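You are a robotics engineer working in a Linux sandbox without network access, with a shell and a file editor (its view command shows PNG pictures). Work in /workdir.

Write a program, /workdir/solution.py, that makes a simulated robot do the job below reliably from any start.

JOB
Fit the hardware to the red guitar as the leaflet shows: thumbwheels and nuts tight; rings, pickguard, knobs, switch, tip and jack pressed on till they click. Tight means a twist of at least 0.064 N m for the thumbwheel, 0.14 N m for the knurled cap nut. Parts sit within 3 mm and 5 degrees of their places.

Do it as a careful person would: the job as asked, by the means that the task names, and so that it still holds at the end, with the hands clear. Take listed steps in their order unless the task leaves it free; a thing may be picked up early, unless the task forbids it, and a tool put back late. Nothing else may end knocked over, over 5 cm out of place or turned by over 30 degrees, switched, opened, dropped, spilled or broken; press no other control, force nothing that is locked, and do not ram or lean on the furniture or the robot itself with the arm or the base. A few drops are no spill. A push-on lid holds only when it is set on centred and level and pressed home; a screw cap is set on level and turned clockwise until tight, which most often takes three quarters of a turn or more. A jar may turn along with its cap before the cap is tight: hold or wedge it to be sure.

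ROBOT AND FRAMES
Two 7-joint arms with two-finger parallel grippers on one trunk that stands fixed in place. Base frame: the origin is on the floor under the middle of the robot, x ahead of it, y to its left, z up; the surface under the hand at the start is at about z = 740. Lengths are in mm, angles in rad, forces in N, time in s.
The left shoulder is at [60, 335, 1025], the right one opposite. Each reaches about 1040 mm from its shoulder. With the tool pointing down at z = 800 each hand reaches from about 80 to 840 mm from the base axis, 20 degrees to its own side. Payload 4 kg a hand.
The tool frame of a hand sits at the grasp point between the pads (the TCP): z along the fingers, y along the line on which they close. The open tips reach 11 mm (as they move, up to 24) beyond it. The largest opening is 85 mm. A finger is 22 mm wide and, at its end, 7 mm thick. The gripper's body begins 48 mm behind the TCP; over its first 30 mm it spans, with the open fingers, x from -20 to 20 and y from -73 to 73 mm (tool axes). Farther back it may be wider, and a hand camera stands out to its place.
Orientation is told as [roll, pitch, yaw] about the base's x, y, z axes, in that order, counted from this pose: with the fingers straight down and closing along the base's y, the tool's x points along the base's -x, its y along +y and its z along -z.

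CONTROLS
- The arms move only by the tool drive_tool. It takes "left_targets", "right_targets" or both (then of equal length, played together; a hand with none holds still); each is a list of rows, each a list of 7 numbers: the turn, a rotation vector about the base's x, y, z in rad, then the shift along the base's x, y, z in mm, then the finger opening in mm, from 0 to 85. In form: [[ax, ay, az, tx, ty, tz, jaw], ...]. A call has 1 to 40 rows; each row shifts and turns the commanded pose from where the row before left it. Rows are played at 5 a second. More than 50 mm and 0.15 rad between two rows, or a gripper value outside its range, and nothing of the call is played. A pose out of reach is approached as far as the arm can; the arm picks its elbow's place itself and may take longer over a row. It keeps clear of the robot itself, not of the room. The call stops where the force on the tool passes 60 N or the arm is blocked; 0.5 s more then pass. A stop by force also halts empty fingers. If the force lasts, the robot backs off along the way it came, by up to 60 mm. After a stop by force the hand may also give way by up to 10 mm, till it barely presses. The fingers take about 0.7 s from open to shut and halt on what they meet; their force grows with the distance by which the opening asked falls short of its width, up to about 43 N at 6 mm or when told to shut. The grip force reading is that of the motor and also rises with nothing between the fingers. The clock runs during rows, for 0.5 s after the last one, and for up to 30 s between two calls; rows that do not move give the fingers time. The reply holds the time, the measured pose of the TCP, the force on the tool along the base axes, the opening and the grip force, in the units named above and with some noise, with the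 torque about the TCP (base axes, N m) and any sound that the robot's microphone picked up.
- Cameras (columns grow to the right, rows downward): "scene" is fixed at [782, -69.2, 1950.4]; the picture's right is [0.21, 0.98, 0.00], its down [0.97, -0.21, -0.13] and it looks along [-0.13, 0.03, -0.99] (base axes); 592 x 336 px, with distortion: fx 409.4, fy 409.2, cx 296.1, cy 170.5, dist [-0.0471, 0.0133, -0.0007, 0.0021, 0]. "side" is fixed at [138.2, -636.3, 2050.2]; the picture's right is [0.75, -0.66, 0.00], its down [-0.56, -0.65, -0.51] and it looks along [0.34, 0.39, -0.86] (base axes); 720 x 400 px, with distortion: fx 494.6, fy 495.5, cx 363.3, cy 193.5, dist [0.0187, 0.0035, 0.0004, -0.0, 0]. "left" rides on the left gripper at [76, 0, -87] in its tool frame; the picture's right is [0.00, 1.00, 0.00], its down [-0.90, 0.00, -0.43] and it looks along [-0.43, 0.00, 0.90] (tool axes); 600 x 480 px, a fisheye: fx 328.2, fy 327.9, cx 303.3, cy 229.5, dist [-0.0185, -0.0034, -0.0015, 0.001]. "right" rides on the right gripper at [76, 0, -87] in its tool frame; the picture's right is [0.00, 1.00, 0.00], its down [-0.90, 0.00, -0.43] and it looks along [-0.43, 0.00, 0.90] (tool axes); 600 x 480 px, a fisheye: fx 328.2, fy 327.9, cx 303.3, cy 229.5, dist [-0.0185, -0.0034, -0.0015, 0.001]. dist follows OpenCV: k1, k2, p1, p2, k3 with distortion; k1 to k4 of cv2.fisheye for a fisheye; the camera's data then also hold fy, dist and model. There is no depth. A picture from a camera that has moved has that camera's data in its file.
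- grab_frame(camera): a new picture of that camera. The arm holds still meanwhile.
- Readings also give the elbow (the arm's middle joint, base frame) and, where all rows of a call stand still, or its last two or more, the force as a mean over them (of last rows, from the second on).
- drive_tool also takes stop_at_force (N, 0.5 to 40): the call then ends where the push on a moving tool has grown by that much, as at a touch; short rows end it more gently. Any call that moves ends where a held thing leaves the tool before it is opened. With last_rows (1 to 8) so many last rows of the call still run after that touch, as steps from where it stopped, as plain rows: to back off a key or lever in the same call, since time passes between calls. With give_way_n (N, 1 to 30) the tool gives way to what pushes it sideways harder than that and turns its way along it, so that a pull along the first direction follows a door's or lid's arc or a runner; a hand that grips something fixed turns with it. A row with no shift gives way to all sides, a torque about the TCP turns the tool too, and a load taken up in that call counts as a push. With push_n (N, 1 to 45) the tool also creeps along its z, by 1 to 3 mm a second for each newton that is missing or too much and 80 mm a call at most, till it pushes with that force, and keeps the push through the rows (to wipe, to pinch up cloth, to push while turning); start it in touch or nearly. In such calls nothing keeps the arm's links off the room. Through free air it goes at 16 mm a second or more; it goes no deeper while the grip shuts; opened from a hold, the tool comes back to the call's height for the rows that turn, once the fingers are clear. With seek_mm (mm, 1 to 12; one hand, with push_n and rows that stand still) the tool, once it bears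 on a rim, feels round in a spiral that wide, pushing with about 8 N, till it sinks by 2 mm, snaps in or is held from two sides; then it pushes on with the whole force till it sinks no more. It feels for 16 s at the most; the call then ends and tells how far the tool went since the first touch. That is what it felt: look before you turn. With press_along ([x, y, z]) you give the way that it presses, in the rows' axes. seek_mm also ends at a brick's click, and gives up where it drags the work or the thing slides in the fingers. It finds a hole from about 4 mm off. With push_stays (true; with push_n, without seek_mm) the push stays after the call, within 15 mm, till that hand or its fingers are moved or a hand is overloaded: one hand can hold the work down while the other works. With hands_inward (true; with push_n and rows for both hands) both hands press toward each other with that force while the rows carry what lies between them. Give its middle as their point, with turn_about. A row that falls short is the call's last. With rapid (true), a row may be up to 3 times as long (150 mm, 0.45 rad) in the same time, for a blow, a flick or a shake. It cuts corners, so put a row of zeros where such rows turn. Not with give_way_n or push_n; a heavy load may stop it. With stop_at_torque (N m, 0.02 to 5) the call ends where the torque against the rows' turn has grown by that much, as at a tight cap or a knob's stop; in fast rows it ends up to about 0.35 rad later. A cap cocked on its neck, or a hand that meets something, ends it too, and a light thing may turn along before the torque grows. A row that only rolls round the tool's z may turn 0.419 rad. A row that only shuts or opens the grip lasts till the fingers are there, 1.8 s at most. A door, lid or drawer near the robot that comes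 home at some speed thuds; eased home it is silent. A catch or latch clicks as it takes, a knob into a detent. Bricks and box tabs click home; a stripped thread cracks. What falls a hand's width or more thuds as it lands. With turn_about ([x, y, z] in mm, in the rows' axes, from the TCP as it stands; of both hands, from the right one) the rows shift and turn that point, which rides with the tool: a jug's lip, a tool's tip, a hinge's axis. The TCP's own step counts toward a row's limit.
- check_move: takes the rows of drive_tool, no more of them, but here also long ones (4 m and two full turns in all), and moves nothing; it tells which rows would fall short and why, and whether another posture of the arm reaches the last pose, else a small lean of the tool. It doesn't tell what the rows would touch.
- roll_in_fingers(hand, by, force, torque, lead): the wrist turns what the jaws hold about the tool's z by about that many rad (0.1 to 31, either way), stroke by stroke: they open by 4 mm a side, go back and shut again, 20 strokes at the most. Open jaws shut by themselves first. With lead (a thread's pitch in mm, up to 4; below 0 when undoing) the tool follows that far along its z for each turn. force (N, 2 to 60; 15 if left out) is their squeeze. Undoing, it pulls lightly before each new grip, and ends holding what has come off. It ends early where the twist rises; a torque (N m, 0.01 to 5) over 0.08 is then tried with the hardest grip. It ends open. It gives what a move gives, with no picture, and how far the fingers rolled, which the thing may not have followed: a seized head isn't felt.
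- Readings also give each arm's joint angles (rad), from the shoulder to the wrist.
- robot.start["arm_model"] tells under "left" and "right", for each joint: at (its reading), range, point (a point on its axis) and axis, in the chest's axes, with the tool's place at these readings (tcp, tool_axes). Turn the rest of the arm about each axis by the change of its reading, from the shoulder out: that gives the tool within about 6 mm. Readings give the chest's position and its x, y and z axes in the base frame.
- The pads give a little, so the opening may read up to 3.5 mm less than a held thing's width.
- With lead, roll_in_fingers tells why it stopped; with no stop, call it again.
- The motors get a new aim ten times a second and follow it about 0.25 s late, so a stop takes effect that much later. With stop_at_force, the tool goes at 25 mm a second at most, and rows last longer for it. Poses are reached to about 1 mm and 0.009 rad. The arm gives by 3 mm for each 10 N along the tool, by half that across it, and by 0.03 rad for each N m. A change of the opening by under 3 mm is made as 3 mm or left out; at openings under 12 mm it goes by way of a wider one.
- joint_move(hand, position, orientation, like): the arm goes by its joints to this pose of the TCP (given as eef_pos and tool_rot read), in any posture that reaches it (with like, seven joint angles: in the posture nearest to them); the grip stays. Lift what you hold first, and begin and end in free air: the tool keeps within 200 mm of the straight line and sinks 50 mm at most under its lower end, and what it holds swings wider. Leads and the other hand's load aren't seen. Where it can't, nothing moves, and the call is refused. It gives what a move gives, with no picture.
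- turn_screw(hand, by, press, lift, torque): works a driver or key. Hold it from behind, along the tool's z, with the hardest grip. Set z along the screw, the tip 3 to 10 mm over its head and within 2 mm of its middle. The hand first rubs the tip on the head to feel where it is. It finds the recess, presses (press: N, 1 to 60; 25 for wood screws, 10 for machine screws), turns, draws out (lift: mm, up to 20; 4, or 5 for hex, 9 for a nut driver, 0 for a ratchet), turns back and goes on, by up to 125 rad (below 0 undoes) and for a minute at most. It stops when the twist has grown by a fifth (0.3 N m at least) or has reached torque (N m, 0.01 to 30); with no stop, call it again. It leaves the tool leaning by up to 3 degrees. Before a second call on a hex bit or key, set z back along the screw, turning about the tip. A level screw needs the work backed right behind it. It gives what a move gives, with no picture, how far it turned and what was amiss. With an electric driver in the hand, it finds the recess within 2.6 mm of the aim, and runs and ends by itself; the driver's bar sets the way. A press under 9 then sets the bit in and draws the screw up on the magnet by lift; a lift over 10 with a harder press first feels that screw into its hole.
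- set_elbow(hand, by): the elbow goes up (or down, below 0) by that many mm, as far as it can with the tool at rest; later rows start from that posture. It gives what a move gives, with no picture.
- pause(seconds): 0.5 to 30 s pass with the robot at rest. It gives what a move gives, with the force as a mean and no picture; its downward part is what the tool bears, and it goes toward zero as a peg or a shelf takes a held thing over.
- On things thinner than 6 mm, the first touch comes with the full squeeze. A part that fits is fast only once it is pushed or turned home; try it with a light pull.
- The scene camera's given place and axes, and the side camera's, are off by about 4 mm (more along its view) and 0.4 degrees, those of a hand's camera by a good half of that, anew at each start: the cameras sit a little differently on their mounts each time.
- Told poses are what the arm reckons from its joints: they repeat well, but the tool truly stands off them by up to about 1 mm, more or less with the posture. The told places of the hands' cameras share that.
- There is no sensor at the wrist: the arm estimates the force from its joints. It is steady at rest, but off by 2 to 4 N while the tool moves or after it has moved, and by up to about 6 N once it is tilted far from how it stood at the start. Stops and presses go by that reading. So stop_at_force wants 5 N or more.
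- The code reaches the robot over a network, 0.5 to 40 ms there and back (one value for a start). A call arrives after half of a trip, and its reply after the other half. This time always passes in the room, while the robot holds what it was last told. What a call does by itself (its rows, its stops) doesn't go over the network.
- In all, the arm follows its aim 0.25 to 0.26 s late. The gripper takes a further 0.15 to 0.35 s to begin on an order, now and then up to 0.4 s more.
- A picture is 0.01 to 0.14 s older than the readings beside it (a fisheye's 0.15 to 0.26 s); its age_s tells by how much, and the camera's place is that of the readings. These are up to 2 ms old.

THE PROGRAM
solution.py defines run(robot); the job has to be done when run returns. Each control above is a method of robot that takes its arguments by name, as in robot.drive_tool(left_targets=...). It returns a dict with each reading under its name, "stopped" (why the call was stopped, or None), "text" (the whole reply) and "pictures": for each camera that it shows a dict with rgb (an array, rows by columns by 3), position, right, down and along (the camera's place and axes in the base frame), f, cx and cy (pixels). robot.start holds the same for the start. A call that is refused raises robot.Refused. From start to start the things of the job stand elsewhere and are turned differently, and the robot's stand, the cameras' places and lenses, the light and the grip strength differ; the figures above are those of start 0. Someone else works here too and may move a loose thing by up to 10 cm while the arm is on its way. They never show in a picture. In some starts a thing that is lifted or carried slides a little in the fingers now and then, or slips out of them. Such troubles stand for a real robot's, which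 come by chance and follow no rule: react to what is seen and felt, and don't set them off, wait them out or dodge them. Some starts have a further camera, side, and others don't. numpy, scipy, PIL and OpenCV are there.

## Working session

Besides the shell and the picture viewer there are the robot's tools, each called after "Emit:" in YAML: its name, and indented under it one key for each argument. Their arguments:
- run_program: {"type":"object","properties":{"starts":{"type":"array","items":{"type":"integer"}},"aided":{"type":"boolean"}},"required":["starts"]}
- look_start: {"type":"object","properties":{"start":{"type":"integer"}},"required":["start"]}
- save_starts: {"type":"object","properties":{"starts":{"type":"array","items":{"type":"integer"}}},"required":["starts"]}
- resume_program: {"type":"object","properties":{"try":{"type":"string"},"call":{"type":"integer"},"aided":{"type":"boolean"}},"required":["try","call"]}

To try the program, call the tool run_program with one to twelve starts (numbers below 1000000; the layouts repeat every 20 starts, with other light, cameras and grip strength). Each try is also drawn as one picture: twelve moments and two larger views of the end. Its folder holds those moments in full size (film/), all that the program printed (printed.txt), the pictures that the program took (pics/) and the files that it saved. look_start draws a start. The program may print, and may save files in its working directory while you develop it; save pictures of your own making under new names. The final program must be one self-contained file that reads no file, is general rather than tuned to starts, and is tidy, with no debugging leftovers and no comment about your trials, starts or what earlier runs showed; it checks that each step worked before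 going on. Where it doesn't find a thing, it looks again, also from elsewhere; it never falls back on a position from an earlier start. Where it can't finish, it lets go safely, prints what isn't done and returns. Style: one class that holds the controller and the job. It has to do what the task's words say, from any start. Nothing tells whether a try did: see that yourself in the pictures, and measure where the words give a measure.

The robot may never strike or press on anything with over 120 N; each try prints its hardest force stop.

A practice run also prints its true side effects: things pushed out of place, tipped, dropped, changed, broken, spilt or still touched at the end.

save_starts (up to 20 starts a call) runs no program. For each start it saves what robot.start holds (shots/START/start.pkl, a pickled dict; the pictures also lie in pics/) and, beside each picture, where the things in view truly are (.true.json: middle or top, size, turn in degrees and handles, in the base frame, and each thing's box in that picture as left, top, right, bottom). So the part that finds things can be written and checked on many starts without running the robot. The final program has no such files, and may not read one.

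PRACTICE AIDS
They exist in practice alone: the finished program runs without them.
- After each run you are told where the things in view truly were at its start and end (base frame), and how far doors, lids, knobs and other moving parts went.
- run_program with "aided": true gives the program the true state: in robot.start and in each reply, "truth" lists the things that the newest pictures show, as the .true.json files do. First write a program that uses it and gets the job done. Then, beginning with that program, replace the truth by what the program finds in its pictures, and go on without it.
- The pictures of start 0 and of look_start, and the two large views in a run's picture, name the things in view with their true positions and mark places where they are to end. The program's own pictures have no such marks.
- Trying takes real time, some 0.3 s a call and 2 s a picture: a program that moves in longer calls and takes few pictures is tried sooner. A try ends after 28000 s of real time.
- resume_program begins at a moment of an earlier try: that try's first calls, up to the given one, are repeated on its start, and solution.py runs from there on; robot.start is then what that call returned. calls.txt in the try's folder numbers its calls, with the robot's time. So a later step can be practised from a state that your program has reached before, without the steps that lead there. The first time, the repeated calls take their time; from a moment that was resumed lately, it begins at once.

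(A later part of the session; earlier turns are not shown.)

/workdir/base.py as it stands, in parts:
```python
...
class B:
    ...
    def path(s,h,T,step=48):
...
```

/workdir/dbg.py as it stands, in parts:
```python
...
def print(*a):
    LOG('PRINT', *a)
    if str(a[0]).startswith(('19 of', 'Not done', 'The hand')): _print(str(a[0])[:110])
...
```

Emit:
run_program:
  starts: [212,213,214,215,216,217,218,219,220,221,222,223]

```text
start 212: the program ran to its end; ended at 1753 s after 748 calls; force stops 0; side effects: none; picture: runs/040_start212/film.png
truly, at the start (base frame, mm): painted guitar middle [537.0, -42.0, 773.0], turned -91.0 degrees; covered pickup middle [407.0, 437.0, 760.0], turned 151.0 degrees; twin-coil pickup middle [433.0, 323.0, 763.0], turned 12.0 degrees; slim pickup middle [547.0, 458.0, 755.0], turned -113.0 degrees; control plate middle [657.0, 212.0, 764.0], turned 176.0 degrees; saddle bridge middle [533.0, -574.0, 747.0], turned 33.0 degrees; tailpiece bar middle [620.0, -314.0, 756.0], turned -91.0 degrees; pickup ring middle [554.0, 372.0, 752.0], turned -90.0 degrees; pickup ring middle [554.0, 292.0, 752.0], turned -90.0 degrees; control knob middle [547.0, -373.0, 756.0], turned -91.0 degrees; control knob middle [524.0, -446.0, 756.0], turned 56.0 degrees; control knob middle [478.0, -438.0, 756.0], turned -151.0 degrees; pickguard middle [731.0, 316.0, 749.0], turned 118.0 degrees; thumbwheel middle [603.0, -401.0, 752.0], turned 138.0 degrees; knurled cap nut middle [593.0, -447.0, 755.0], turned 131.0 degrees; thumbwheel middle [665.0, -374.0, 752.0], turned 27.0 degrees
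truly, at the end (base frame, mm): painted guitar middle [537.0, -44.0, 773.0], turned -91.0 degrees; covered pickup middle [538.0, 43.0, 781.0], turned 89.0 degrees; twin-coil pickup middle [536.0, -67.0, 781.0], turned 89.0 degrees; slim pickup middle [537.0, -12.0, 781.0], turned -91.0 degrees; control plate middle [423.0, -133.0, 787.0], turned -91.0 degrees; saddle bridge middle [534.0, -117.0, 799.0], turned 89.0 degrees; tailpiece bar middle [534.0, -163.0, 792.0], turned -91.0 degrees; pickup ring middle [536.0, -67.0, 788.0], turned -91.0 degrees; pickup ring middle [538.0, 43.0, 788.0], turned -91.0 degrees; control knob middle [424.0, -83.0, 801.0], turned -32.0 degrees; control knob middle [422.0, -183.0, 801.0], turned 138.0 degrees; control knob middle [423.0, -133.0, 801.0], turned -131.0 degrees; pickguard middle [453.0, 28.0, 790.0], turned -91.0 degrees; thumbwheel middle [572.0, -118.0, 788.0], turned 98.0 degrees; knurled cap nut middle [493.0, -162.0, 803.0], turned 150.0 degrees; thumbwheel middle [498.0, -116.0, 788.0], turned 82.0 degrees
The thumbwheel: the fingers did not close on it
1 of 19: the thumbwheel is fitted
2 of 19: the thumbwheel is fitted
3 of 19: the saddle bridge is fitted
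4 of 19: the tailpiece bar is fitted
5 of 19: the cap nut is fitted
6 of 19: the cap nut is fitted
7 of 19: the covered pickup is fitted
8 of 19: the slim pickup is fitted
9 of 19: the twin-coil pickup is fitted
10 of 19: the pickup ring is fitted
11 of 19: the pickup ring is fitted
12 of 19: the pickguard is fitted
13 of 19: the control plate is fitted
14 of 19: the control knob is fitted
15 of 19: the control knob is fitted
16 of 19: the control knob is fitted
17 of 19: the jack is fitted
18 of 19: the switch is fitted
The switch tip: it slipped out of the fingers
19 of 19: the switch tip is fitted

start 213: the program ran to its end; ended at 2329 s after 994 calls; force stops 0; side effects: none; picture: runs/040_start213/film.png
truly, at the start (base frame, mm): painted guitar middle [448.0, 55.0, 773.0], turned -94.0 degrees; covered pickup middle [410.0, 488.0, 763.0], turned -176.0 degrees; twin-coil pickup middle [360.0, 602.0, 755.0], turned -92.0 degrees; slim pickup middle [329.0, 348.0, 763.0], turned 127.0 degrees; control plate middle [511.0, 318.0, 764.0], turned 0.0 degrees; saddle bridge middle [415.0, -223.0, 755.0], turned -108.0 degrees; tailpiece bar middle [683.0, -281.0, 748.0], turned -62.0 degrees; pickup ring middle [527.0, 583.0, 744.0], turned 106.0 degrees; pickup ring middle [454.0, 392.0, 752.0], turned -90.0 degrees; control knob middle [439.0, -285.0, 756.0], turned -90.0 degrees; control knob middle [380.0, -449.0, 748.0], turned 31.0 degrees; control knob middle [489.0, -227.0, 756.0], turned -90.0 degrees; pickguard middle [724.0, 374.0, 746.0], turned -155.0 degrees; thumbwheel middle [473.0, -450.0, 744.0], turned 76.0 degrees; knurled cap nut middle [551.0, -296.0, 755.0], turned -90.0 degrees; thumbwheel middle [320.0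, -242.0, 752.0], turned 129.0 degrees
truly, at the end (base frame, mm): painted guitar middle [448.0, 54.0, 773.0], turned -94.0 degrees; covered pickup middle [453.0, 141.0, 781.0], turned -93.0 degrees; twin-coil pickup middle [446.0, 31.0, 781.0], turned -93.0 degrees; slim pickup middle [450.0, 85.0, 781.0], turned 87.0 degrees; control plate middle [331.0, -31.0, 787.0], turned -94.0 degrees; saddle bridge middle [443.0, -19.0, 799.0], turned -93.0 degrees; tailpiece bar middle [440.0, -65.0, 792.0], turned -94.0 degrees; pickup ring middle [446.0, 31.0, 788.0], turned 87.0 degrees; pickup ring middle [453.0, 140.0, 788.0], turned -94.0 degrees; control knob middle [331.0, -31.0, 801.0], turned -78.0 degrees; control knob middle [335.0, 19.0, 801.0], turned 108.0 degrees; control knob middle [328.0, -81.0, 801.0], turned -86.0 degrees; pickguard middle [367.0, 129.0, 790.0], turned -94.0 degrees; thumbwheel middle [480.0, -22.0, 788.0], turned 120.0 degrees; knurled cap nut middle [399.0, -63.0, 803.0], turned -54.0 degrees; thumbwheel middle [406.0, -17.0, 788.0], turned 133.0 degrees
1 of 19: the thumbwheel is fitted
2 of 19: the thumbwheel is fitted
3 of 19: the saddle bridge is fitted
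4 of 19: the tailpiece bar is fitted
5 of 19: the cap nut is fitted
6 of 19: the cap nut is fitted
7 of 19: the covered pickup is fitted
8 of 19: the slim pickup is fitted
9 of 19: the twin-coil pickup is fitted
The pickup ring: it slipped out of the fingers
The pickup ring: it slipped out of the fingers
The pickup ring: the arm stopped in row 2 (left hand): the held thing left the tool; the commanded pose is now the measured one
The pickup ring: it slipped out of the fingers
The pickup ring: the fingers met something on their way to it
10 of 19: the pickup ring is fitted
The pickup ring: it slipped out of the fingers
The pickup ring: it slipped out of the fingers
11 of 19: the pickup ring is fitted
12 of 19: the pickguard is fitted
13 of 19: the control plate is fitted
14 of 19: the control knob is fitted
15 of 19: the control knob is fitted
16 of 19: the control knob is fitted
17 of 19: the jack is fitted
18 of 19: the switch is fitted
19 of 19: the switch tip is fitted

start 214: the program ran to its end; ended at 1743 s after 759 calls; force stops 0; side effects: none; picture: runs/040_start214/film.png
truly, at the start (base frame, mm): painted guitar middle [646.0, -56.0, 773.0], turned -90.0 degrees; covered pickup middle [553.0, 197.0, 763.0], turned -86.0 degrees; twin-coil pickup middle [608.0, 494.0, 755.0], turned -132.0 degrees; slim pickup middle [946.0, 240.0, 755.0], turned 126.0 degrees; control plate middle [695.0, 204.0, 764.0], turned -1.0 degrees; saddle bridge middle [509.0, -340.0, 755.0], turned 97.0 degrees; tailpiece bar middle [711.0, -325.0, 756.0], turned -90.0 degrees; pickup ring middle [726.0, 454.0, 744.0], turned -102.0 degrees; pickup ring middle [640.0, 280.0, 752.0], turned -91.0 degrees; control knob middle [639.0, -385.0, 756.0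], turned -90.0 degrees; control knob middle [736.0, -407.0, 756.0], turned -89.0 degrees; control knob middle [706.0, -449.0, 756.0], turned 133.0 degrees; pickguard middle [750.0, 320.0, 754.0], turned -91.0 degrees; thumbwheel middle [521.0, -441.0, 752.0], turned -113.0 degrees; knurled cap nut middle [763.0, -450.0, 755.0], turned 76.0 degrees; thumbwheel middle [601.0, -553.0, 744.0], turned -89.0 degrees
truly, at the end (base frame, mm): painted guitar middle [646.0, -56.0, 773.0], turned -90.0 degrees; covered pickup middle [646.0, 30.0, 781.0], turned -90.0 degrees; twin-coil pickup middle [647.0, -80.0, 781.0], turned -89.0 degrees; slim pickup middle [646.0, -25.0, 781.0], turned 90.0 degrees; control plate middle [535.0, -149.0, 787.0], turned -90.0 degrees; saddle bridge middle [646.0, -130.0, 799.0], turned 91.0 degrees; tailpiece bar middle [647.0, -175.0, 792.0], turned -90.0 degrees; pickup ring middle [646.0, -80.0, 788.0], turned -89.0 degrees; pickup ring middle [646.0, 30.0, 788.0], turned -90.0 degrees; control knob middle [535.0, -99.0, 801.0], turned -51.0 degrees; control knob middle [535.0, -199.0, 801.0], turned -53.0 degrees; control knob middle [535.0, -149.0, 801.0], turned -177.0 degrees; pickguard middle [561.0, 13.0, 790.0], turned -90.0 degrees; thumbwheel middle [610.0, -130.0, 788.0], turned -63.0 degrees; knurled cap nut middle [606.0, -176.0, 803.0], turned 95.0 degrees; thumbwheel middle [684.0, -129.0, 788.0], turned -19.0 degrees
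1 of 19: the thumbwheel is fitted
2 of 19: the thumbwheel is fitted
3 of 19: the saddle bridge is fitted
4 of 19: the tailpiece bar is fitted
5 of 19: the cap nut is fitted
6 of 19: the cap nut is fitted
7 of 19: the covered pickup is fitted
8 of 19: the slim pickup is fitted
9 of 19: the twin-coil pickup is fitted
10 of 19: the pickup ring is fitted
11 of 19: the pickup ring is fitted
12 of 19: the pickguard is fitted
13 of 19: the control plate is fitted
14 of 19: the control knob is fitted
15 of 19: the control knob is fitted
16 of 19: the control knob is fitted
17 of 19: the jack is fitted
18 of 19: the switch is fitted
19 of 19: the switch tip is fitted

start 215: the program ran to its end; ended at 1706 s after 707 calls; force stops 0; side effects: none; picture: runs/040_start215/film.png
truly, at the start (base frame, mm): painted guitar middle [533.0, 8.0, 773.0], turned -93.0 degrees; covered pickup middle [585.0, 561.0, 755.0], turned 99.0 degrees; twin-coil pickup middle [464.0, 321.0, 763.0], turned 2.0 degrees; slim pickup middle [400.0, 419.0, 763.0], turned 139.0 degrees; control plate middle [611.0, 268.0, 764.0], turned 0.0 degrees; saddle bridge middle [456.0, -275.0, 755.0], turned -90.0 degrees; tailpiece bar middle [611.0, -275.0, 756.0], turned -90.0 degrees; pickup ring middle [554.0, 422.0, 752.0], turned -90.0 degrees; pickup ring middle [554.0, 342.0, 752.0], turned -90.0 degrees; control knob middle [539.0, -335.0, 756.0], turned -90.0 degrees; control knob middle [638.0, -333.0, 756.0], turned 144.0 degrees; control knob middle [422.0, -442.0, 748.0], turned -174.0 degrees; pickguard middle [657.0, 452.0, 752.0], turned 108.0 degrees; thumbwheel middle [443.0, -353.0, 752.0], turned -118.0 degrees; knurled cap nut middle [623.0, -447.0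, 747.0], turned 10.0 degrees; thumbwheel middle [627.0, -499.0, 744.0], turned 22.0 degrees
truly, at the end (base frame, mm): painted guitar middle [533.0, 8.0, 773.0], turned -93.0 degrees; covered pickup middle [537.0, 94.0, 781.0], turned 87.0 degrees; twin-coil pickup middle [532.0, -16.0, 781.0], turned 87.0 degrees; slim pickup middle [535.0, 39.0, 781.0], turned 87.0 degrees; control plate middle [417.0, -78.0, 787.0], turned -92.0 degrees; saddle bridge middle [530.0, -65.0, 799.0], turned -93.0 degrees; tailpiece bar middle [527.0, -111.0, 792.0], turned -93.0 degrees; pickup ring middle [532.0, -16.0, 788.0], turned -93.0 degrees; pickup ring middle [537.0, 94.0, 788.0], turned -93.0 degrees; control knob middle [417.0, -78.0, 801.0], turned -25.0 degrees; control knob middle [419.0, -28.0, 801.0], turned -168.0 degrees; control knob middle [415.0, -128.0, 801.0], turned -171.0 degrees; pickguard middle [452.0, 82.0, 790.0], turned -93.0 degrees; thumbwheel middle [492.0, -64.0, 788.0], turned -81.0 degrees; knurled cap nut middle [486.0, -109.0, 803.0], turned -16.0 degrees; thumbwheel middle [566.0, -68.0, 788.0], turned 60.0 degrees
1 of 19: the thumbwheel is fitted
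2 of 19: the thumbwheel is fitted
3 of 19: the saddle bridge is fitted
4 of 19: the tailpiece bar is fitted
5 of 19: the cap nut is fitted
6 of 19: the cap nut is fitted
7 of 19: the covered pickup is fitted
8 of 19: the slim pickup is fitted
9 of 19: the twin-coil pickup is fitted
10 of 19: the pickup ring is fitted
11 of 19: the pickup ring is fitted
12 of 19: the pickguard is fitted
13 of 19: the control plate is fitted
14 of 19: the control knob is fitted
15 of 19: the control knob is fitted
16 of 19: the control knob is fitted
17 of 19: the jack is fitted
18 of 19: the switch is fitted
The switch tip: the fingers did not close on it
19 of 19: the switch tip is fitted

start 216: the program ran to its end; ended at 2313 s after 1008 calls; force stops 0; side effects: none; picture: runs/040_start216/film.png
truly, at the start (base frame, mm): painted guitar middle [536.0, 92.0, 773.0], turned -91.0 degrees; covered pickup middle [670.0, 465.0, 763.0], turned -59.0 degrees; twin-coil pickup middle [370.0, 550.0, 755.0], turned -177.0 degrees; slim pickup middle [427.0, 399.0, 763.0], turned 104.0 degrees; control plate middle [641.0, 360.0, 764.0], turned 178.0 degrees; saddle bridge middle [414.0, -359.0, 751.0], turned 166.0 degrees; tailpiece bar middle [591.0, -171.0, 756.0], turned 66.0 degrees; pickup ring middle [700.0, 565.0, 750.0], turned -22.0 degrees; pickup ring middle [564.0, 437.0, 752.0], turned -88.0 degrees; control knob middle [539.0, -235.0, 756.0], turned -90.0 degrees; control knob middle [582.0, -386.0, 748.0], turned 123.0 degrees; control knob middle [691.0, -182.0, 756.0], turned 149.0 degrees; pickguard middle [517.0, 637.0, 746.0], turned 177.0 degrees; thumbwheel middle [414.0, -211.0, 752.0], turned -1.0 degrees; knurled cap nut middle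 [442.0, -277.0, 755.0], turned -91.0 degrees; thumbwheel middle [502.0, -324.0, 752.0], turned -64.0 degrees
truly, at the end (base frame, mm): painted guitar middle [536.0, 92.0, 773.0], turned -91.0 degrees; covered pickup middle [538.0, 179.0, 781.0], turned -91.0 degrees; twin-coil pickup middle [536.0, 69.0, 781.0], turned -91.0 degrees; slim pickup middle [536.0, 123.0, 781.0], turned 89.0 degrees; control plate middle [423.0, 3.0, 787.0], turned -91.0 degrees; saddle bridge middle [534.0, 19.0, 799.0], turned 89.0 degrees; tailpiece bar middle [533.0, -27.0, 792.0], turned 89.0 degrees; pickup ring middle [535.0, 69.0, 788.0], turned -91.0 degrees; pickup ring middle [538.0, 179.0, 788.0], turned -91.0 degrees; control knob middle [423.0, 3.0, 801.0], turned -62.0 degrees; control knob middle [424.0, 53.0, 801.0], turned 157.0 degrees; control knob middle [422.0, -47.0, 801.0], turned -166.0 degrees; pickguard middle [452.0, 164.0, 790.0], turned -91.0 degrees; thumbwheel middle [571.0, 18.0, 788.0], turned -29.0 degrees; knurled cap nut middle [574.0, -28.0, 803.0], turned -130.0 degrees; thumbwheel middle [497.0, 19.0, 788.0], turned 141.0 degrees
1 of 19: the thumbwheel is fitted
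The thumbwheel: it slipped out of the fingers
2 of 19: the thumbwheel is fitted
3 of 19: the saddle bridge is fitted
The tailpiece bar: it is no longer where it was seen
4 of 19: the tailpiece bar is fitted
5 of 19: the cap nut is fitted
6 of 19: the cap nut is fitted
7 of 19: the covered pickup is fitted
8 of 19: the slim pickup is fitted
9 of 19: the twin-coil pickup is fitted
The pickup ring: it slipped out of the fingers
10 of 19: the pickup ring is fitted
The pickup ring: it slipped out of the fingers
The pickup ring: the arm stopped in row 1 (left hand): the held thing left the tool; the commanded pose is now the measured one
The pickup ring: it slipped out of the fingers
11 of 19: the pickup ring is fitted
12 of 19: the pickguard is fitted
13 of 19: the control plate is fitted
14 of 19: the control knob is fitted
15 of 19: the control knob is fitted
16 of 19: the control knob is fitted
17 of 19: the jack is fitted
18 of 19: the switch is fitted
19 of 19: the switch tip is fitted

start 217: the program ran to its end; ended at 1833 s after 803 calls; force stops 0; side effects: none; picture: runs/040_start217/film.png
truly, at the start (base frame, mm): painted guitar middle [491.0, 110.0, 773.0], turned -92.0 degrees; covered pickup middle [517.0, 570.0, 760.0], turned 92.0 degrees; twin-coil pickup middle [391.0, 448.0, 763.0], turned -90.0 degrees; slim pickup middle [317.0, 452.0, 755.0], turned -14.0 degrees; control plate middle [402.0, 581.0, 761.0], turned 63.0 degrees; saddle bridge middle [367.0, -381.0, 747.0], turned 40.0 degrees; tailpiece bar middle [624.0, -292.0, 756.0], turned 83.0 degrees; pickup ring middle [734.0, 380.0, 744.0], turned 47.0 degrees; pickup ring middle [504.0, 442.0, 752.0], turned -90.0 degrees; control knob middle [489.0,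 -235.0, 756.0], turned -90.0 degrees; control knob middle [585.0, -398.0, 748.0], turned 179.0 degrees; control knob middle [428.0, -279.0, 756.0], turned 105.0 degrees; pickguard middle [632.0, 571.0, 749.0], turned 156.0 degrees; thumbwheel middle [490.0, -414.0, 744.0], turned 38.0 degrees; knurled cap nut middle [454.0, -231.0, 755.0], turned 83.0 degrees; thumbwheel middle [377.0, -291.0, 752.0], turned -90.0 degrees
truly, at the end (base frame, mm): painted guitar middle [491.0, 109.0, 773.0], turned -92.0 degrees; covered pickup middle [494.0, 195.0, 781.0], turned 88.0 degrees; twin-coil pickup middle [490.0, 86.0, 781.0], turned -92.0 degrees; slim pickup middle [492.0, 141.0, 781.0], turned -93.0 degrees; control plate middle [377.0, 21.0, 787.0], turned -92.0 degrees; saddle bridge middle [487.0, 36.0, 799.0], turned -92.0 degrees; tailpiece bar middle [486.0, -10.0, 792.0], turned 88.0 degrees; pickup ring middle [490.0, 86.0, 788.0], turned -92.0 degrees; pickup ring middle [494.0, 196.0, 788.0], turned -92.0 degrees; control knob middle [375.0, -29.0, 801.0], turned -84.0 degrees; control knob middle [377.0, 21.0, 801.0], turned -65.0 degrees; control knob middle [379.0, 71.0, 801.0], turned 129.0 degrees; pickguard middle [409.0, 182.0, 790.0], turned -92.0 degrees; thumbwheel middle [451.0, 37.0, 788.0], turned 90.0 degrees; knurled cap nut middle [527.0, -12.0, 803.0], turned 125.0 degrees; thumbwheel middle [525.0, 34.0, 788.0], turned -81.0 degrees
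1 of 19: the thumbwheel is fitted
2 of 19: the thumbwheel is fitted
3 of 19: the saddle bridge is fitted
4 of 19: the tailpiece bar is fitted
5 of 19: the cap nut is fitted
6 of 19: the cap nut is fitted
7 of 19: the covered pickup is fitted
8 of 19: the slim pickup is fitted
9 of 19: the twin-coil pickup is fitted
10 of 19: the pickup ring is fitted
11 of 19: the pickup ring is fitted
12 of 19: the pickguard is fitted
13 of 19: the control plate is fitted
14 of 19: the control knob is fitted
15 of 19: the control knob is fitted
16 of 19: the control knob is fitted
The jack: it slipped out of the fingers
17 of 19: the jack is fitted
18 of 19: the switch is fitted
19 of 19: the switch tip is fitted

start 218: the program ran to its end; ended at 1964 s after 882 calls; force stops 0; side effects: none; picture: runs/040_start218/film.png
truly, at the start (base frame, mm): painted guitar middle [653.0, -2.0, 773.0], turned -97.0 degrees; covered pickup middle [504.0, 436.0, 763.0], turned 66.0 degrees; twin-coil pickup middle [541.0, 324.0, 763.0], turned -33.0 degrees; slim pickup middle [545.0, 531.0, 755.0], turned 169.0 degrees; control plate middle [711.0, 268.0, 764.0], turned 0.0 degrees; saddle bridge middle [508.0, -284.0, 755.0], turned -95.0 degrees; tailpiece bar middle [734.0, -275.0, 756.0], turned 99.0 degrees; pickup ring middle [744.0, 493.0, 749.0], turned 37.0 degrees; pickup ring middle [654.0, 342.0, 752.0], turned -90.0 degrees; control knob middle [639.0, -335.0, 756.0], turned -90.0 degrees; control knob middle [528.0, -462.0, 748.0], turned 175.0 degrees; control knob middle [879.0, -319.0, 748.0], turned -166.0 degrees; pickguard middle [905.0, 345.0, 746.0], turned 149.0 degrees; thumbwheel middle [634.0, -277.0, 752.0], turned -114.0 degrees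; knurled cap nut middle [546.0, -370.0, 755.0], turned -78.0 degrees; thumbwheel middle [870.0, -274.0, 744.0], turned 141.0 degrees
truly, at the end (base frame, mm): painted guitar middle [653.0, -1.0, 773.0], turned -97.0 degrees; covered pickup middle [663.0, 85.0, 781.0], turned 83.0 degrees; twin-coil pickup middle [651.0, -25.0, 781.0], turned -97.0 degrees; slim pickup middle [657.0, 30.0, 781.0], turned 83.0 degrees; control plate middle [531.0, -80.0, 787.0], turned -96.0 degrees; saddle bridge middle [644.0, -74.0, 799.0], turned -97.0 degrees; tailpiece bar middle [639.0, -119.0, 792.0], turned 83.0 degrees; pickup ring middle [650.0, -25.0, 788.0], turned 83.0 degrees; pickup ring middle [663.0, 84.0, 788.0], turned -96.0 degrees; control knob middle [526.0, -130.0, 801.0], turned -48.0 degrees; control knob middle [537.0, -30.0, 801.0], turned -126.0 degrees; control knob middle [531.0, -80.0, 801.0], turned -59.0 degrees; pickguard middle [577.0, 78.0, 790.0], turned -97.0 degrees; thumbwheel middle [607.0, -70.0, 788.0], turned -62.0 degrees; knurled cap nut middle [679.0, -125.0, 803.0], turned -28.0 degrees; thumbwheel middle [681.0, -79.0, 788.0], turned -178.0 degrees
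The thumbwheel: the fingers did not close on it
1 of 19: the thumbwheel is fitted
The thumbwheel: the hands can't get at it
2 of 19: the thumbwheel is fitted
3 of 19: the saddle bridge is fitted
4 of 19: the tailpiece bar is fitted
5 of 19: the cap nut is fitted
6 of 19: the cap nut is fitted
The covered pickup: it has slid in the fingers
7 of 19: the covered pickup is fitted
8 of 19: the slim pickup is fitted
9 of 19: the twin-coil pickup is fitted
10 of 19: the pickup ring is fitted
11 of 19: the pickup ring is fitted
12 of 19: the pickguard is fitted
13 of 19: the control plate is fitted
14 of 19: the control knob is fitted
15 of 19: the control knob is fitted
16 of 19: the control knob is fitted
17 of 19: the jack is fitted
18 of 19: the switch is fitted
19 of 19: the switch tip is fitted

start 219: the program ran to its end; ended at 1891 s after 773 calls; force stops 0; side effects: none; picture: runs/040_start219/film.png
truly, at the start (base frame, mm): painted guitar middle [446.0, 104.0, 773.0], turned -90.0 degrees; covered pickup middle [333.0, 612.0, 755.0], turned -65.0 degrees; twin-coil pickup middle [283.0, 440.0, 760.0], turned 1.0 degrees; slim pickup middle [373.0, 528.0, 763.0], turned 174.0 degrees; control plate middle [719.0, 448.0, 757.0], turned 98.0 degrees; saddle bridge middle [329.0, -160.0, 755.0], turned -117.0 degrees; tailpiece bar middle [511.0, -175.0, 756.0], turned -90.0 degrees; pickup ring middle [440.0, 633.0, 744.0], turned -61.0 degrees; pickup ring middle [454.0, 442.0, 752.0], turned -90.0 degrees; control knob middle [439.0, -235.0, 756.0], turned -90.0 degrees; control knob middle [427.0, -176.0, 756.0], turned -66.0 degrees; control knob middle [365.0, -383.0, 748.0], turned -142.0 degrees; pickguard middle [499.0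, 511.0, 754.0], turned 179.0 degrees; thumbwheel middle [411.0, -397.0, 744.0], turned 22.0 degrees; knurled cap nut middle [327.0, -229.0, 755.0], turned 175.0 degrees; thumbwheel middle [449.0, -322.0, 752.0], turned -108.0 degrees
truly, at the end (base frame, mm): painted guitar middle [447.0, 105.0, 773.0], turned -90.0 degrees; covered pickup middle [448.0, 192.0, 781.0], turned -91.0 degrees; twin-coil pickup middle [447.0, 82.0, 781.0], turned -90.0 degrees; slim pickup middle [448.0, 136.0, 781.0], turned -91.0 degrees; control plate middle [335.0, 14.0, 787.0], turned -90.0 degrees; saddle bridge middle [446.0, 32.0, 799.0], turned 90.0 degrees; tailpiece bar middle [447.0, -14.0, 792.0], turned -90.0 degrees; pickup ring middle [448.0, 192.0, 788.0], turned -91.0 degrees; pickup ring middle [447.0, 82.0, 788.0], turned -90.0 degrees; control knob middle [335.0, 14.0, 801.0], turned -61.0 degrees; control knob middle [335.0, -36.0, 801.0], turned -20.0 degrees; control knob middle [335.0, 64.0, 801.0], turned -115.0 degrees; pickguard middle [363.0, 176.0, 790.0], turned -91.0 degrees; thumbwheel middle [409.0, 32.0, 788.0], turned 47.0 degrees; knurled cap nut middle [405.0, -14.0, 803.0], turned 171.0 degrees; thumbwheel middle [483.0, 31.0, 788.0], turned -107.0 degrees
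1 of 19: the thumbwheel is fitted
2 of 19: the thumbwheel is fitted
3 of 19: the saddle bridge is fitted
4 of 19: the tailpiece bar is fitted
5 of 19: the cap nut is fitted
6 of 19: the cap nut is fitted
7 of 19: the covered pickup is fitted
8 of 19: the slim pickup is fitted
9 of 19: the twin-coil pickup is fitted
10 of 19: the pickup ring is fitted
11 of 19: the pickup ring is fitted
12 of 19: the pickguard is fitted
13 of 19: the control plate is fitted
14 of 19: the control knob is fitted
15 of 19: the control knob is fitted
16 of 19: the control knob is fitted
The jack: it has slid in the fingers
The jack: it slipped out of the fingers
17 of 19: the jack is fitted
18 of 19: the switch is fitted
19 of 19: the switch tip is fitted

start 220: the program ran to its end; ended at 1920 s after 830 calls; force stops 0; side effects: none; picture: runs/040_start220/film.png
truly, at the start (base frame, mm): painted guitar middle [676.0, -52.0, 773.0], turned -89.0 degrees; covered pickup middle [501.0, 391.0, 763.0], turned 115.0 degrees; twin-coil pickup middle [653.0, 370.0, 763.0], turned -128.0 degrees; slim pickup middle [534.0, 260.0, 763.0], turned -54.0 degrees; control plate middle [711.0, 218.0, 764.0], turned 0.0 degrees; saddle bridge middle [556.0, -325.0, 755.0], turned -90.0 degrees; tailpiece bar middle [876.0, -352.0, 748.0], turned -148.0 degrees; pickup ring middle [692.0, 498.0, 744.0], turned -87.0 degrees; pickup ring middle [654.0, 292.0, 752.0], turned -90.0 degrees; control knob middle [639.0, -385.0, 756.0], turned -90.0 degrees; control knob middle [743.0, -406.0, 756.0], turned -174.0 degrees; control knob middle [522.0, -551.0, 748.0], turned 158.0 degrees; pickguard middle [813.0, 311.0, 752.0], turned -166.0 degrees; thumbwheel middle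 [558.0, -366.0, 752.0], turned 158.0 degrees; knurled cap nut middle [803.0, -448.0, 755.0], turned -134.0 degrees; thumbwheel middle [580.0, -430.0, 752.0], turned -153.0 degrees
truly, at the end (base frame, mm): painted guitar middle [676.0, -53.0, 773.0], turned -89.0 degrees; covered pickup middle [675.0, 33.0, 781.0], turned 91.0 degrees; twin-coil pickup middle [677.0, -77.0, 781.0], turned -89.0 degrees; slim pickup middle [676.0, -22.0, 781.0], turned -89.0 degrees; control plate middle [568.0, -147.0, 787.0], turned -89.0 degrees; saddle bridge middle [677.0, -126.0, 799.0], turned -88.0 degrees; tailpiece bar middle [679.0, -172.0, 792.0], turned -89.0 degrees; pickup ring middle [674.0, 34.0, 788.0], turned -89.0 degrees; pickup ring middle [677.0, -76.0, 788.0], turned -89.0 degrees; control knob middle [568.0, -147.0, 801.0], turned -80.0 degrees; control knob middle [569.0, -197.0, 801.0], turned -146.0 degrees; control knob middle [567.0, -97.0, 801.0], turned -173.0 degrees; pickguard middle [589.0, 15.0, 790.0], turned -89.0 degrees; thumbwheel middle [715.0, -125.0, 788.0], turned 169.0 degrees; knurled cap nut middle [720.0, -171.0, 803.0], turned -103.0 degrees; thumbwheel middle [641.0, -127.0, 788.0], turned -113.0 degrees
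1 of 19: the thumbwheel is fitted
2 of 19: the thumbwheel is fitted
3 of 19: the saddle bridge is fitted
4 of 19: the tailpiece bar is fitted
5 of 19: the cap nut is fitted
6 of 19: the cap nut is fitted
7 of 19: the covered pickup is fitted
8 of 19: the slim pickup is fitted
The twin-coil pickup: it is no longer where it was seen
9 of 19: the twin-coil pickup is fitted
10 of 19: the pickup ring is fitted
11 of 19: the pickup ring is fitted
12 of 19: the pickguard is fitted
13 of 19: the control plate is fitted
14 of 19: the control knob is fitted
15 of 19: the control knob is fitted
16 of 19: the control knob is fitted
17 of 19: the jack is fitted
18 of 19: the switch is fitted
19 of 19: the switch tip is fitted

start 221: the program ran to its end; ended at 1734 s after 737 calls; force stops 0; side effects: none; picture: runs/040_start221/film.png
truly, at the start (base frame, mm): painted guitar middle [465.0, -98.0, 773.0], turned -88.0 degrees; covered pickup middle [302.0, 419.0, 755.0], turned -27.0 degrees; twin-coil pickup middle [288.0, 241.0, 762.0], turned -75.0 degrees; slim pickup middle [266.0, 155.0, 755.0], turned 11.0 degrees; control plate middle [511.0, 168.0, 764.0], turned 0.0 degrees; saddle bridge middle [419.0, -366.0, 755.0], turned -102.0 degrees; tailpiece bar middle [333.0, -466.0, 756.0], turned -76.0 degrees; pickup ring middle [481.0, 333.0, 752.0], turned -52.0 degrees; pickup ring middle [454.0, 242.0, 752.0], turned -90.0 degrees; control knob middle [439.0, -435.0, 756.0], turned -90.0 degrees; control knob middle [633.0, -410.0, 748.0], turned -154.0 degrees; control knob middle [635.0, -469.0, 748.0], turned 144.0 degrees; pickguard middle [612.0, 367.0, 749.0], turned -105.0 degrees; thumbwheel middle [346.0, -417.0, 752.0],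 turned -132.0 degrees; knurled cap nut middle [342.0, -594.0, 747.0], turned 61.0 degrees; thumbwheel middle [474.0, -601.0, 744.0], turned 104.0 degrees
truly, at the end (base frame, mm): painted guitar middle [465.0, -99.0, 773.0], turned -88.0 degrees; covered pickup middle [461.0, -12.0, 781.0], turned -89.0 degrees; twin-coil pickup middle [465.0, -122.0, 781.0], turned -88.0 degrees; slim pickup middle [463.0, -67.0, 781.0], turned -88.0 degrees; control plate middle [357.0, -194.0, 787.0], turned -88.0 degrees; saddle bridge middle [467.0, -171.0, 799.0], turned -88.0 degrees; tailpiece bar middle [468.0, -218.0, 792.0], turned -88.0 degrees; pickup ring middle [465.0, -122.0, 788.0], turned -88.0 degrees; pickup ring middle [461.0, -12.0, 788.0], turned -88.0 degrees; control knob middle [356.0, -144.0, 801.0], turned -70.0 degrees; control knob middle [359.0, -244.0, 801.0], turned -148.0 degrees; control knob middle [357.0, -194.0, 801.0], turned 170.0 degrees; pickguard middle [377.0, -32.0, 790.0], turned -88.0 degrees; thumbwheel middle [504.0, -171.0, 788.0], turned -100.0 degrees; knurled cap nut middle [428.0, -219.0, 803.0], turned 135.0 degrees; thumbwheel middle [430.0, -173.0, 788.0], turned 157.0 degrees
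1 of 19: the thumbwheel is fitted
2 of 19: the thumbwheel is fitted
3 of 19: the saddle bridge is fitted
4 of 19: the tailpiece bar is fitted
5 of 19: the cap nut is fitted
6 of 19: the cap nut is fitted
7 of 19: the covered pickup is fitted
8 of 19: the slim pickup is fitted
9 of 19: the twin-coil pickup is fitted
10 of 19: the pickup ring is fitted
11 of 19: the pickup ring is fitted
12 of 19: the pickguard is fitted
13 of 19: the control plate is fitted
14 of 19: the control knob is fitted
15 of 19: the control knob is fitted
16 of 19: the control knob is fitted
17 of 19: the jack is fitted
18 of 19: the switch is fitted
The switch tip: it has slid in the fingers
19 of 19: the switch tip is fitted

start 222: the program ran to its end; ended at 1742 s after 732 calls; force stops 0; side effects: none; picture: runs/040_start222/film.png
truly, at the start (base frame, mm): painted guitar middle [594.0, 41.0, 773.0], turned -87.0 degrees; covered pickup middle [459.0, 530.0, 760.0], turned 160.0 degrees; twin-coil pickup middle [466.0, 406.0, 763.0], turned -144.0 degrees; slim pickup middle [662.0, 308.0, 763.0], turned 152.0 degrees; control plate middle [865.0, 399.0, 757.0], turned -105.0 degrees; saddle bridge middle [470.0, -357.0, 755.0], turned -88.0 degrees; tailpiece bar middle [828.0, -273.0, 748.0], turned 106.0 degrees; pickup ring middle [576.0, 507.0, 752.0], turned -15.0 degrees; pickup ring middle [604.0, 392.0, 752.0], turned -90.0 degrees; control knob middle [589.0, -285.0, 756.0], turned -90.0 degrees; control knob middle [543.0, -275.0, 756.0], turned 104.0 degrees; control knob middle [686.0, -414.0, 748.0], turned 177.0 degrees; pickguard middle [713.0, 435.0, 754.0], turned -90.0 degrees; thumbwheel middle [659.0, -283.0, 752.0], turned 122.0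 degrees; knurled cap nut middle [514.0, -422.0, 747.0], turned -49.0 degrees; thumbwheel middle [539.0, -313.0, 752.0], turned -9.0 degrees
truly, at the end (base frame, mm): painted guitar middle [594.0, 40.0, 773.0], turned -88.0 degrees; covered pickup middle [590.0, 127.0, 781.0], turned 93.0 degrees; twin-coil pickup middle [595.0, 17.0, 781.0], turned -87.0 degrees; slim pickup middle [592.0, 71.0, 781.0], turned 93.0 degrees; control plate middle [486.0, -55.0, 787.0], turned -88.0 degrees; saddle bridge middle [597.0, -33.0, 799.0], turned -88.0 degrees; tailpiece bar middle [599.0, -78.0, 792.0], turned 93.0 degrees; pickup ring middle [590.0, 127.0, 788.0], turned -87.0 degrees; pickup ring middle [595.0, 17.0, 788.0], turned -87.0 degrees; control knob middle [488.0, -105.0, 801.0], turned -79.0 degrees; control knob middle [486.0, -55.0, 801.0], turned 116.0 degrees; control knob middle [484.0, -5.0, 801.0], turned -121.0 degrees; pickguard middle [506.0, 107.0, 790.0], turned -88.0 degrees; thumbwheel middle [560.0, -35.0, 788.0], turned 124.0 degrees; knurled cap nut middle [640.0, -77.0, 803.0], turned -71.0 degrees; thumbwheel middle [634.0, -32.0, 788.0], turned -7.0 degrees
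1 of 19: the thumbwheel is fitted
2 of 19: the thumbwheel is fitted
3 of 19: the saddle bridge is fitted
4 of 19: the tailpiece bar is fitted
5 of 19: the cap nut is fitted
6 of 19: the cap nut is fitted
7 of 19: the covered pickup is fitted
8 of 19: the slim pickup is fitted
9 of 19: the twin-coil pickup is fitted
10 of 19: the pickup ring is fitted
11 of 19: the pickup ring is fitted
12 of 19: the pickguard is fitted
13 of 19: the control plate is fitted
14 of 19: the control knob is fitted
15 of 19: the control knob is fitted
16 of 19: the control knob is fitted
17 of 19: the jack is fitted
18 of 19: the switch is fitted
19 of 19: the switch tip is fitted

start 223: the program ran to its end; ended at 2507 s after 1186 calls; force stops 0; side effects: none; picture: runs/040_start223/film.png
truly, at the start (base frame, mm): painted guitar middle [635.0, 39.0, 773.0], turned -87.0 degrees; covered pickup middle [742.0, 525.0, 759.0], turned -81.0 degrees; twin-coil pickup middle [551.0, 410.0, 763.0], turned -11.0 degrees; slim pickup middle [507.0, 552.0, 755.0], turned 54.0 degrees; control plate middle [650.0, 312.0, 764.0], turned -178.0 degrees; saddle bridge middle [651.0, -423.0, 747.0], turned 89.0 degrees; tailpiece bar middle [711.0, -225.0, 756.0], turned -90.0 degrees; pickup ring middle [609.0, 534.0, 749.0], turned 143.0 degrees; pickup ring middle [637.0, 384.0, 752.0], turned -87.0 degrees; control knob middle [639.0, -285.0, 756.0], turned -90.0 degrees; control knob middle [553.0, -344.0, 756.0], turned -88.0 degrees; control knob middle [524.0, -302.0, 756.0], turned 178.0 degrees; pickguard middle [807.0, 384.0, 750.0], turned -169.0 degrees; thumbwheel middle [557.0, -438.0, 744.0], turned 20.0 degrees; knurled cap nut middle [771.0, -317.0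, 755.0], turned 38.0 degrees; thumbwheel middle [512.0, -264.0, 752.0], turned -25.0 degrees
truly, at the end (base frame, mm): painted guitar middle [635.0, 39.0, 773.0], turned -87.0 degrees; covered pickup middle [631.0, 125.0, 781.0], turned -87.0 degrees; twin-coil pickup middle [637.0, 16.0, 781.0], turned 93.0 degrees; slim pickup middle [634.0, 71.0, 781.0], turned 93.0 degrees; control plate middle [530.0, -58.0, 787.0], turned -87.0 degrees; saddle bridge middle [640.0, -33.0, 799.0], turned 93.0 degrees; tailpiece bar middle [643.0, -80.0, 792.0], turned -86.0 degrees; pickup ring middle [630.0, 126.0, 788.0], turned 93.0 degrees; pickup ring middle [637.0, 16.0, 788.0], turned -87.0 degrees; control knob middle [527.0, -8.0, 801.0], turned -78.0 degrees; control knob middle [532.0, -108.0, 801.0], turned -79.0 degrees; control knob middle [530.0, -58.0, 801.0], turned -159.0 degrees; pickguard middle [546.0, 104.0, 790.0], turned -87.0 degrees; thumbwheel middle [677.0, -32.0, 788.0], turned 103.0 degrees; knurled cap nut middle [683.0, -78.0, 803.0], turned 68.0 degrees; thumbwheel middle [603.0, -36.0, 788.0], turned -53.0 degrees
1 of 19: the thumbwheel is fitted
2 of 19: the thumbwheel is fitted
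The saddle bridge: it slipped out of the fingers
3 of 19: the saddle bridge is fitted
4 of 19: the tailpiece bar is fitted
5 of 19: the cap nut is fitted
6 of 19: the cap nut is fitted
7 of 19: the covered pickup is fitted
8 of 19: the slim pickup is fitted
9 of 19: the twin-coil pickup is fitted
10 of 19: the pickup ring is fitted
11 of 19: the pickup ring is fitted
The pickguard: the fingers did not close on it
12 of 19: the pickguard is fitted
The control plate: it does not sit on its seat
13 of 19: the control plate is fitted
14 of 19: the control knob is fitted
15 of 19: the control knob is fitted
16 of 19: the control knob is fitted
17 of 19: the jack is fitted
18 of 19: the switch is fitted
The switch tip: it has slid in the fingers
19 of 19: the switch tip is fitted
```

```bash
cd /workdir; ls runs/040_start213 runs/040_start213/pics | head -20; ls runs/040_start213/pics | grep -c png; cat runs/040_start213/printed.txt | sed -n 8,20p; awk '{print $1,$2,$4}' runs/040_start213/calls.txt | awk '$3!="drive_tool"{printf "%s:%s:%s ",$1,$2,substr($3,1,4)}' | fold -w 200 | sed -n 1,30p
```

```text
runs/040_start213:
calls.txt
film
film.png
pics
printed.txt
solution.py

runs/040_start213/pics:
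000_left.json
000_left.png
000_right.json
000_right.png
000_scene.json
000_scene.png
000_side.json
000_side.png
007_right.json
007_right.png
009_right.json
249
8 of 19: the slim pickup is fitted
9 of 19: the twin-coil pickup is fitted
The pickup ring: it slipped out of the fingers
The pickup ring: it slipped out of the fingers
The pickup ring: the arm stopped in row 2 (left hand): the held thing left the tool; the commanded pose is now the measured one
The pickup ring: it slipped out of the fingers
The pickup ring: the fingers met something on their way to it
10 of 19: the pickup ring is fitted
The pickup ring: it slipped out of the fingers
The pickup ring: it slipped out of the fingers
11 of 19: the pickup ring is fitted
12 of 19: the pickguard is fitted
13 of 19: the control plate is fitted
3:9.3:join 5:12.6:grab 7:14.3:grab 9:16.1:grab 11:18.5:grab 13:20.0:grab 15:21.8:grab 17:23.4:grab 19:24.9:grab 21:26.7:grab 25:35.2:grab 27:37.0:grab 29:39.5:grab 31:41.1:grab 33:42.9:grab 35:44.4:gr
ab 37:46.0:grab 39:47.8:grab 42:74.5:join 45:81.2:grab 49:88.3:grab 53:92.3:grab 62:107.0:grab 64:108.3:grab 69:178.8:roll 71:205.5:roll 73:218.0:roll 76:221.2:grab 80:225.2:grab 84:232.0:grab 87:236.
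1:grab 89:239.9:grab 91:246.8:grab 94:249.7:grab 98:256.5:grab 102:260.1:grab 111:274.2:grab 113:275.5:grab 118:346.5:roll 120:373.7:roll 122:385.9:roll 125:389.2:grab 129:392.6:grab 131:398.3:grab 13
4:403.5:grab 143:416.7:grab 145:417.9:grab 153:429.9:grab 156:433.9:grab 158:439.5:grab 161:443.1:grab 170:457.5:grab 172:458.7:grab 180:471.8:grab 184:476.9:grab 187:483.4:grab 190:487.5:grab 199:502
.2:grab 201:503.5:grab 206:571.2:roll 208:643.0:roll 210:683.1:roll 212:695.4:roll 215:698.6:grab 218:701.4:grab 222:708.4:grab 226:712.4:grab 235:726.2:grab 237:727.5:grab 242:796.5:roll 244:868.3:ro
ll 246:916.0:roll 248:953.4:roll 251:956.6:grab 253:962.5:join 255:964.6:grab 257:969.9:grab 259:975.9:grab 268:989.7:grab 270:991.0:grab 278:1003.0:grab 280:1006.0:grab 283:1009.6:grab 286:1014.9:gra
b 295:1028.6:grab 297:1029.8:grab 305:1042.2:grab 308:1047.9:grab 310:1053.6:grab 312:1058.3:grab 321:1074.0:grab 323:1075.2:grab 331:1087.4:grab 334:1091.7:grab 336:1097.3:grab 339:1102.0:grab 349:11
18.3:grab 351:1122.5:grab 353:1129.7:grab 355:1133.0:grab 357:1138.6:grab 360:1153.7:grab 370:1168.6:grab 372:1173.8:grab 375:1178.6:grab 384:1192.6:grab 391:1202.2:grab 393:1207.9:grab 396:1214.8:gra
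b 406:1230.1:grab 408:1233.9:grab 410:1240.8:grab 413:1248.2:grab 415:1253.8:grab 418:1276.6:grab 426:1291.3:grab 428:1295.5:grab 430:1302.8:grab 432:1316.9:grab 434:1322.5:grab 436:1331.7:grab 445:13
44.9:grab 453:1356.7:grab 455:1362.3:grab 458:1367.0:grab 467:1380.2:grab 469:1381.5:grab 479:1397.1:grab 483:1402.3:grab 485:1407.9:grab 488:1424.7:grab 497:1437.7:grab 504:1449.1:grab 506:1454.3:gra
b 509:1458.2:grab 519:1473.2:grab 521:1477.5:grab 523:1483.5:grab 525:1491.0:grab 527:1500.6:join 529:1503.4:grab 531:1511.6:grab 533:1513.9:grab 535:1516.5:grab 537:1519.2:grab 539:1521.8:grab 541:15
27.5:join 543:1531.0:grab 545:1533.6:grab 547:1535.9:grab 549:1538.5:grab 551:1541.1:grab 553:1543.3:grab 555:1546.0:grab 557:1562.2:grab 560:1571.4:grab 562:1574.0:grab 564:1576.6:grab 566:1579.3:gra
b 568:1581.5:grab 570:1589.8:grab 573:1599.6:grab 575:1602.2:grab 577:1604.9:grab 579:1607.1:grab 581:1609.7:grab 583:1618.3:grab 585:1621.0:grab 587:1633.1:grab 589:1638.7:grab 591:1646.4:grab 600:16
59.6:grab 602:1663.9:grab 604:1671.1:grab 606:1682.0:grab 608:1690.5:join 610:1693.3:grab 612:1701.5:grab 614:1703.7:grab 616:1706.5:grab 618:1709.3:grab 620:1711.9:grab 622:1717.5:join 624:1721.1:gra
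b 626:1723.7:grab 628:1725.9:grab 630:1728.6:grab 632:1731.2:grab 634:1733.5:grab 636:1736.1:grab 638:1751.9:grab 641:1761.1:grab 643:1763.7:grab 645:1766.3:grab 647:1768.9:grab 649:1771.2:grab 651:17
79.4:grab 654:1789.3:grab 656:1791.9:grab 658:1794.5:grab 660:1796.8:grab 662:1799.4:grab 664:1808.0:grab 666:1810.6:grab 668:1820.2:grab 670:1825.8:grab 672:1829.2:grab 681:1842.3:grab 689:1853.4:gra
b 691:1858.7:grab 694:1863.4:grab 703:1877.4:grab 705:1878.6:grab 715:1894.2:grab 719:1899.0:grab 721:1904.7:grab 724:1912.9:grab 733:1927.6:grab 735:1928.8:grab 746:1945.2:grab 748:1947.5:grab 750:19
53.1:grab 752:1956.8:grab 761:1971.6:grab 763:1972.9:grab 771:1984.8:grab 776:1996.2:grab 780:2003.2:grab 784:2007.0:grab 793:2022.2:grab 795:2023.5:grab 805:2039.1:grab 809:2046.2:grab 813:2052.9:gra
b 817:2056.5:grab 826:2070.3:grab 828:2071.5:grab 839:2087.8:grab 842:2093.2:grab 846:2100.2:grab 850:2104.2:grab 859:2117.5:grab 861:2118.8:grab 871:2134.3:grab 874:2139.9:grab 878:2147.0:grab 881:21
50.6:grab 890:2164.4:grab 892:2165.7:grab 902:2181.3:grab 905:2187.7:grab 908:2194.1:grab 911:2197.6:grab 920:2212.2:grab 922:2213.5:grab 932:2229.7:grab 936:2234.9:grab 940:2241.9:grab 944:2247.0:gra
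b 953:2263.6:grab 962:2279.4:grab 966:2286.5:grab 970:2290.3:grab 979:2305.5:grab 981:2306.7:grab 991:2322.1:grab 994:2329.4:join 
```

```bash
cd /workdir && cat > sheet.py <<'E'
"""contact sheet of a run's pictures. usage: sheet.py RUN START first last [cols] [width]"""
import sys,glob,os,cv2,numpy as np
d='/workdir/runs/%s_start%s/pics/'%tuple(sys.argv[1:3]); a,b=map(int,sys.argv[3:5]); C=int(sys.argv[5]) if len(sys.argv)>5 else 5; W=int(sys.argv[6]) if len(sys.argv)>6 else 300
F=sorted((int(os.path.basename(f).split('_')[0]),f) for f in glob.glob(d+'*.png')); I=[]
for n,f in F:
    if a<=n<=b:
        im=cv2.resize(cv2.imread(f),(W,W*4//5),interpolation=cv2.INTER_AREA); cv2.putText(im,str(n),(3,16),0,.55,(0,255,255),2); I.append(im)
I+=[I[0]*0]*(-len(I)%C); cv2.imwrite('v/a.png',np.vstack([np.hstack(I[i:i+C]) for i in range(0,len(I),C)])); print(len(I))
E
python sheet.py 040 213 333 472 6 270; sed -n '339,351p;360,372p' runs/040_start213/calls.txt
```

```text
36
339 1102.0 s grab_frame
340 1104.0 s drive_tool
341 1105.2 s drive_tool
342 1107.7 s drive_tool
343 1109.4 s drive_tool
344 1110.7 s drive_tool
345 1111.9 s drive_tool
346 1115.0 s drive_tool
347 1116.7 s drive_tool
348 1118.3 s drive_tool
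349 1118.3 s grab_frame
350 1122.5 s drive_tool
351 1122.5 s grab_frame
360 1153.7 s grab_frame
361 1155.8 s drive_tool
362 1157.0 s drive_tool
363 1159.5 s drive_tool
364 1161.5 s drive_tool
365 1162.4 s drive_tool
366 1163.2 s drive_tool
367 1164.0 s drive_tool
368 1165.5 s drive_tool
369 1168.6 s drive_tool
370 1168.6 s grab_frame
371 1173.8 s drive_tool
372 1173.8 s grab_frame
```

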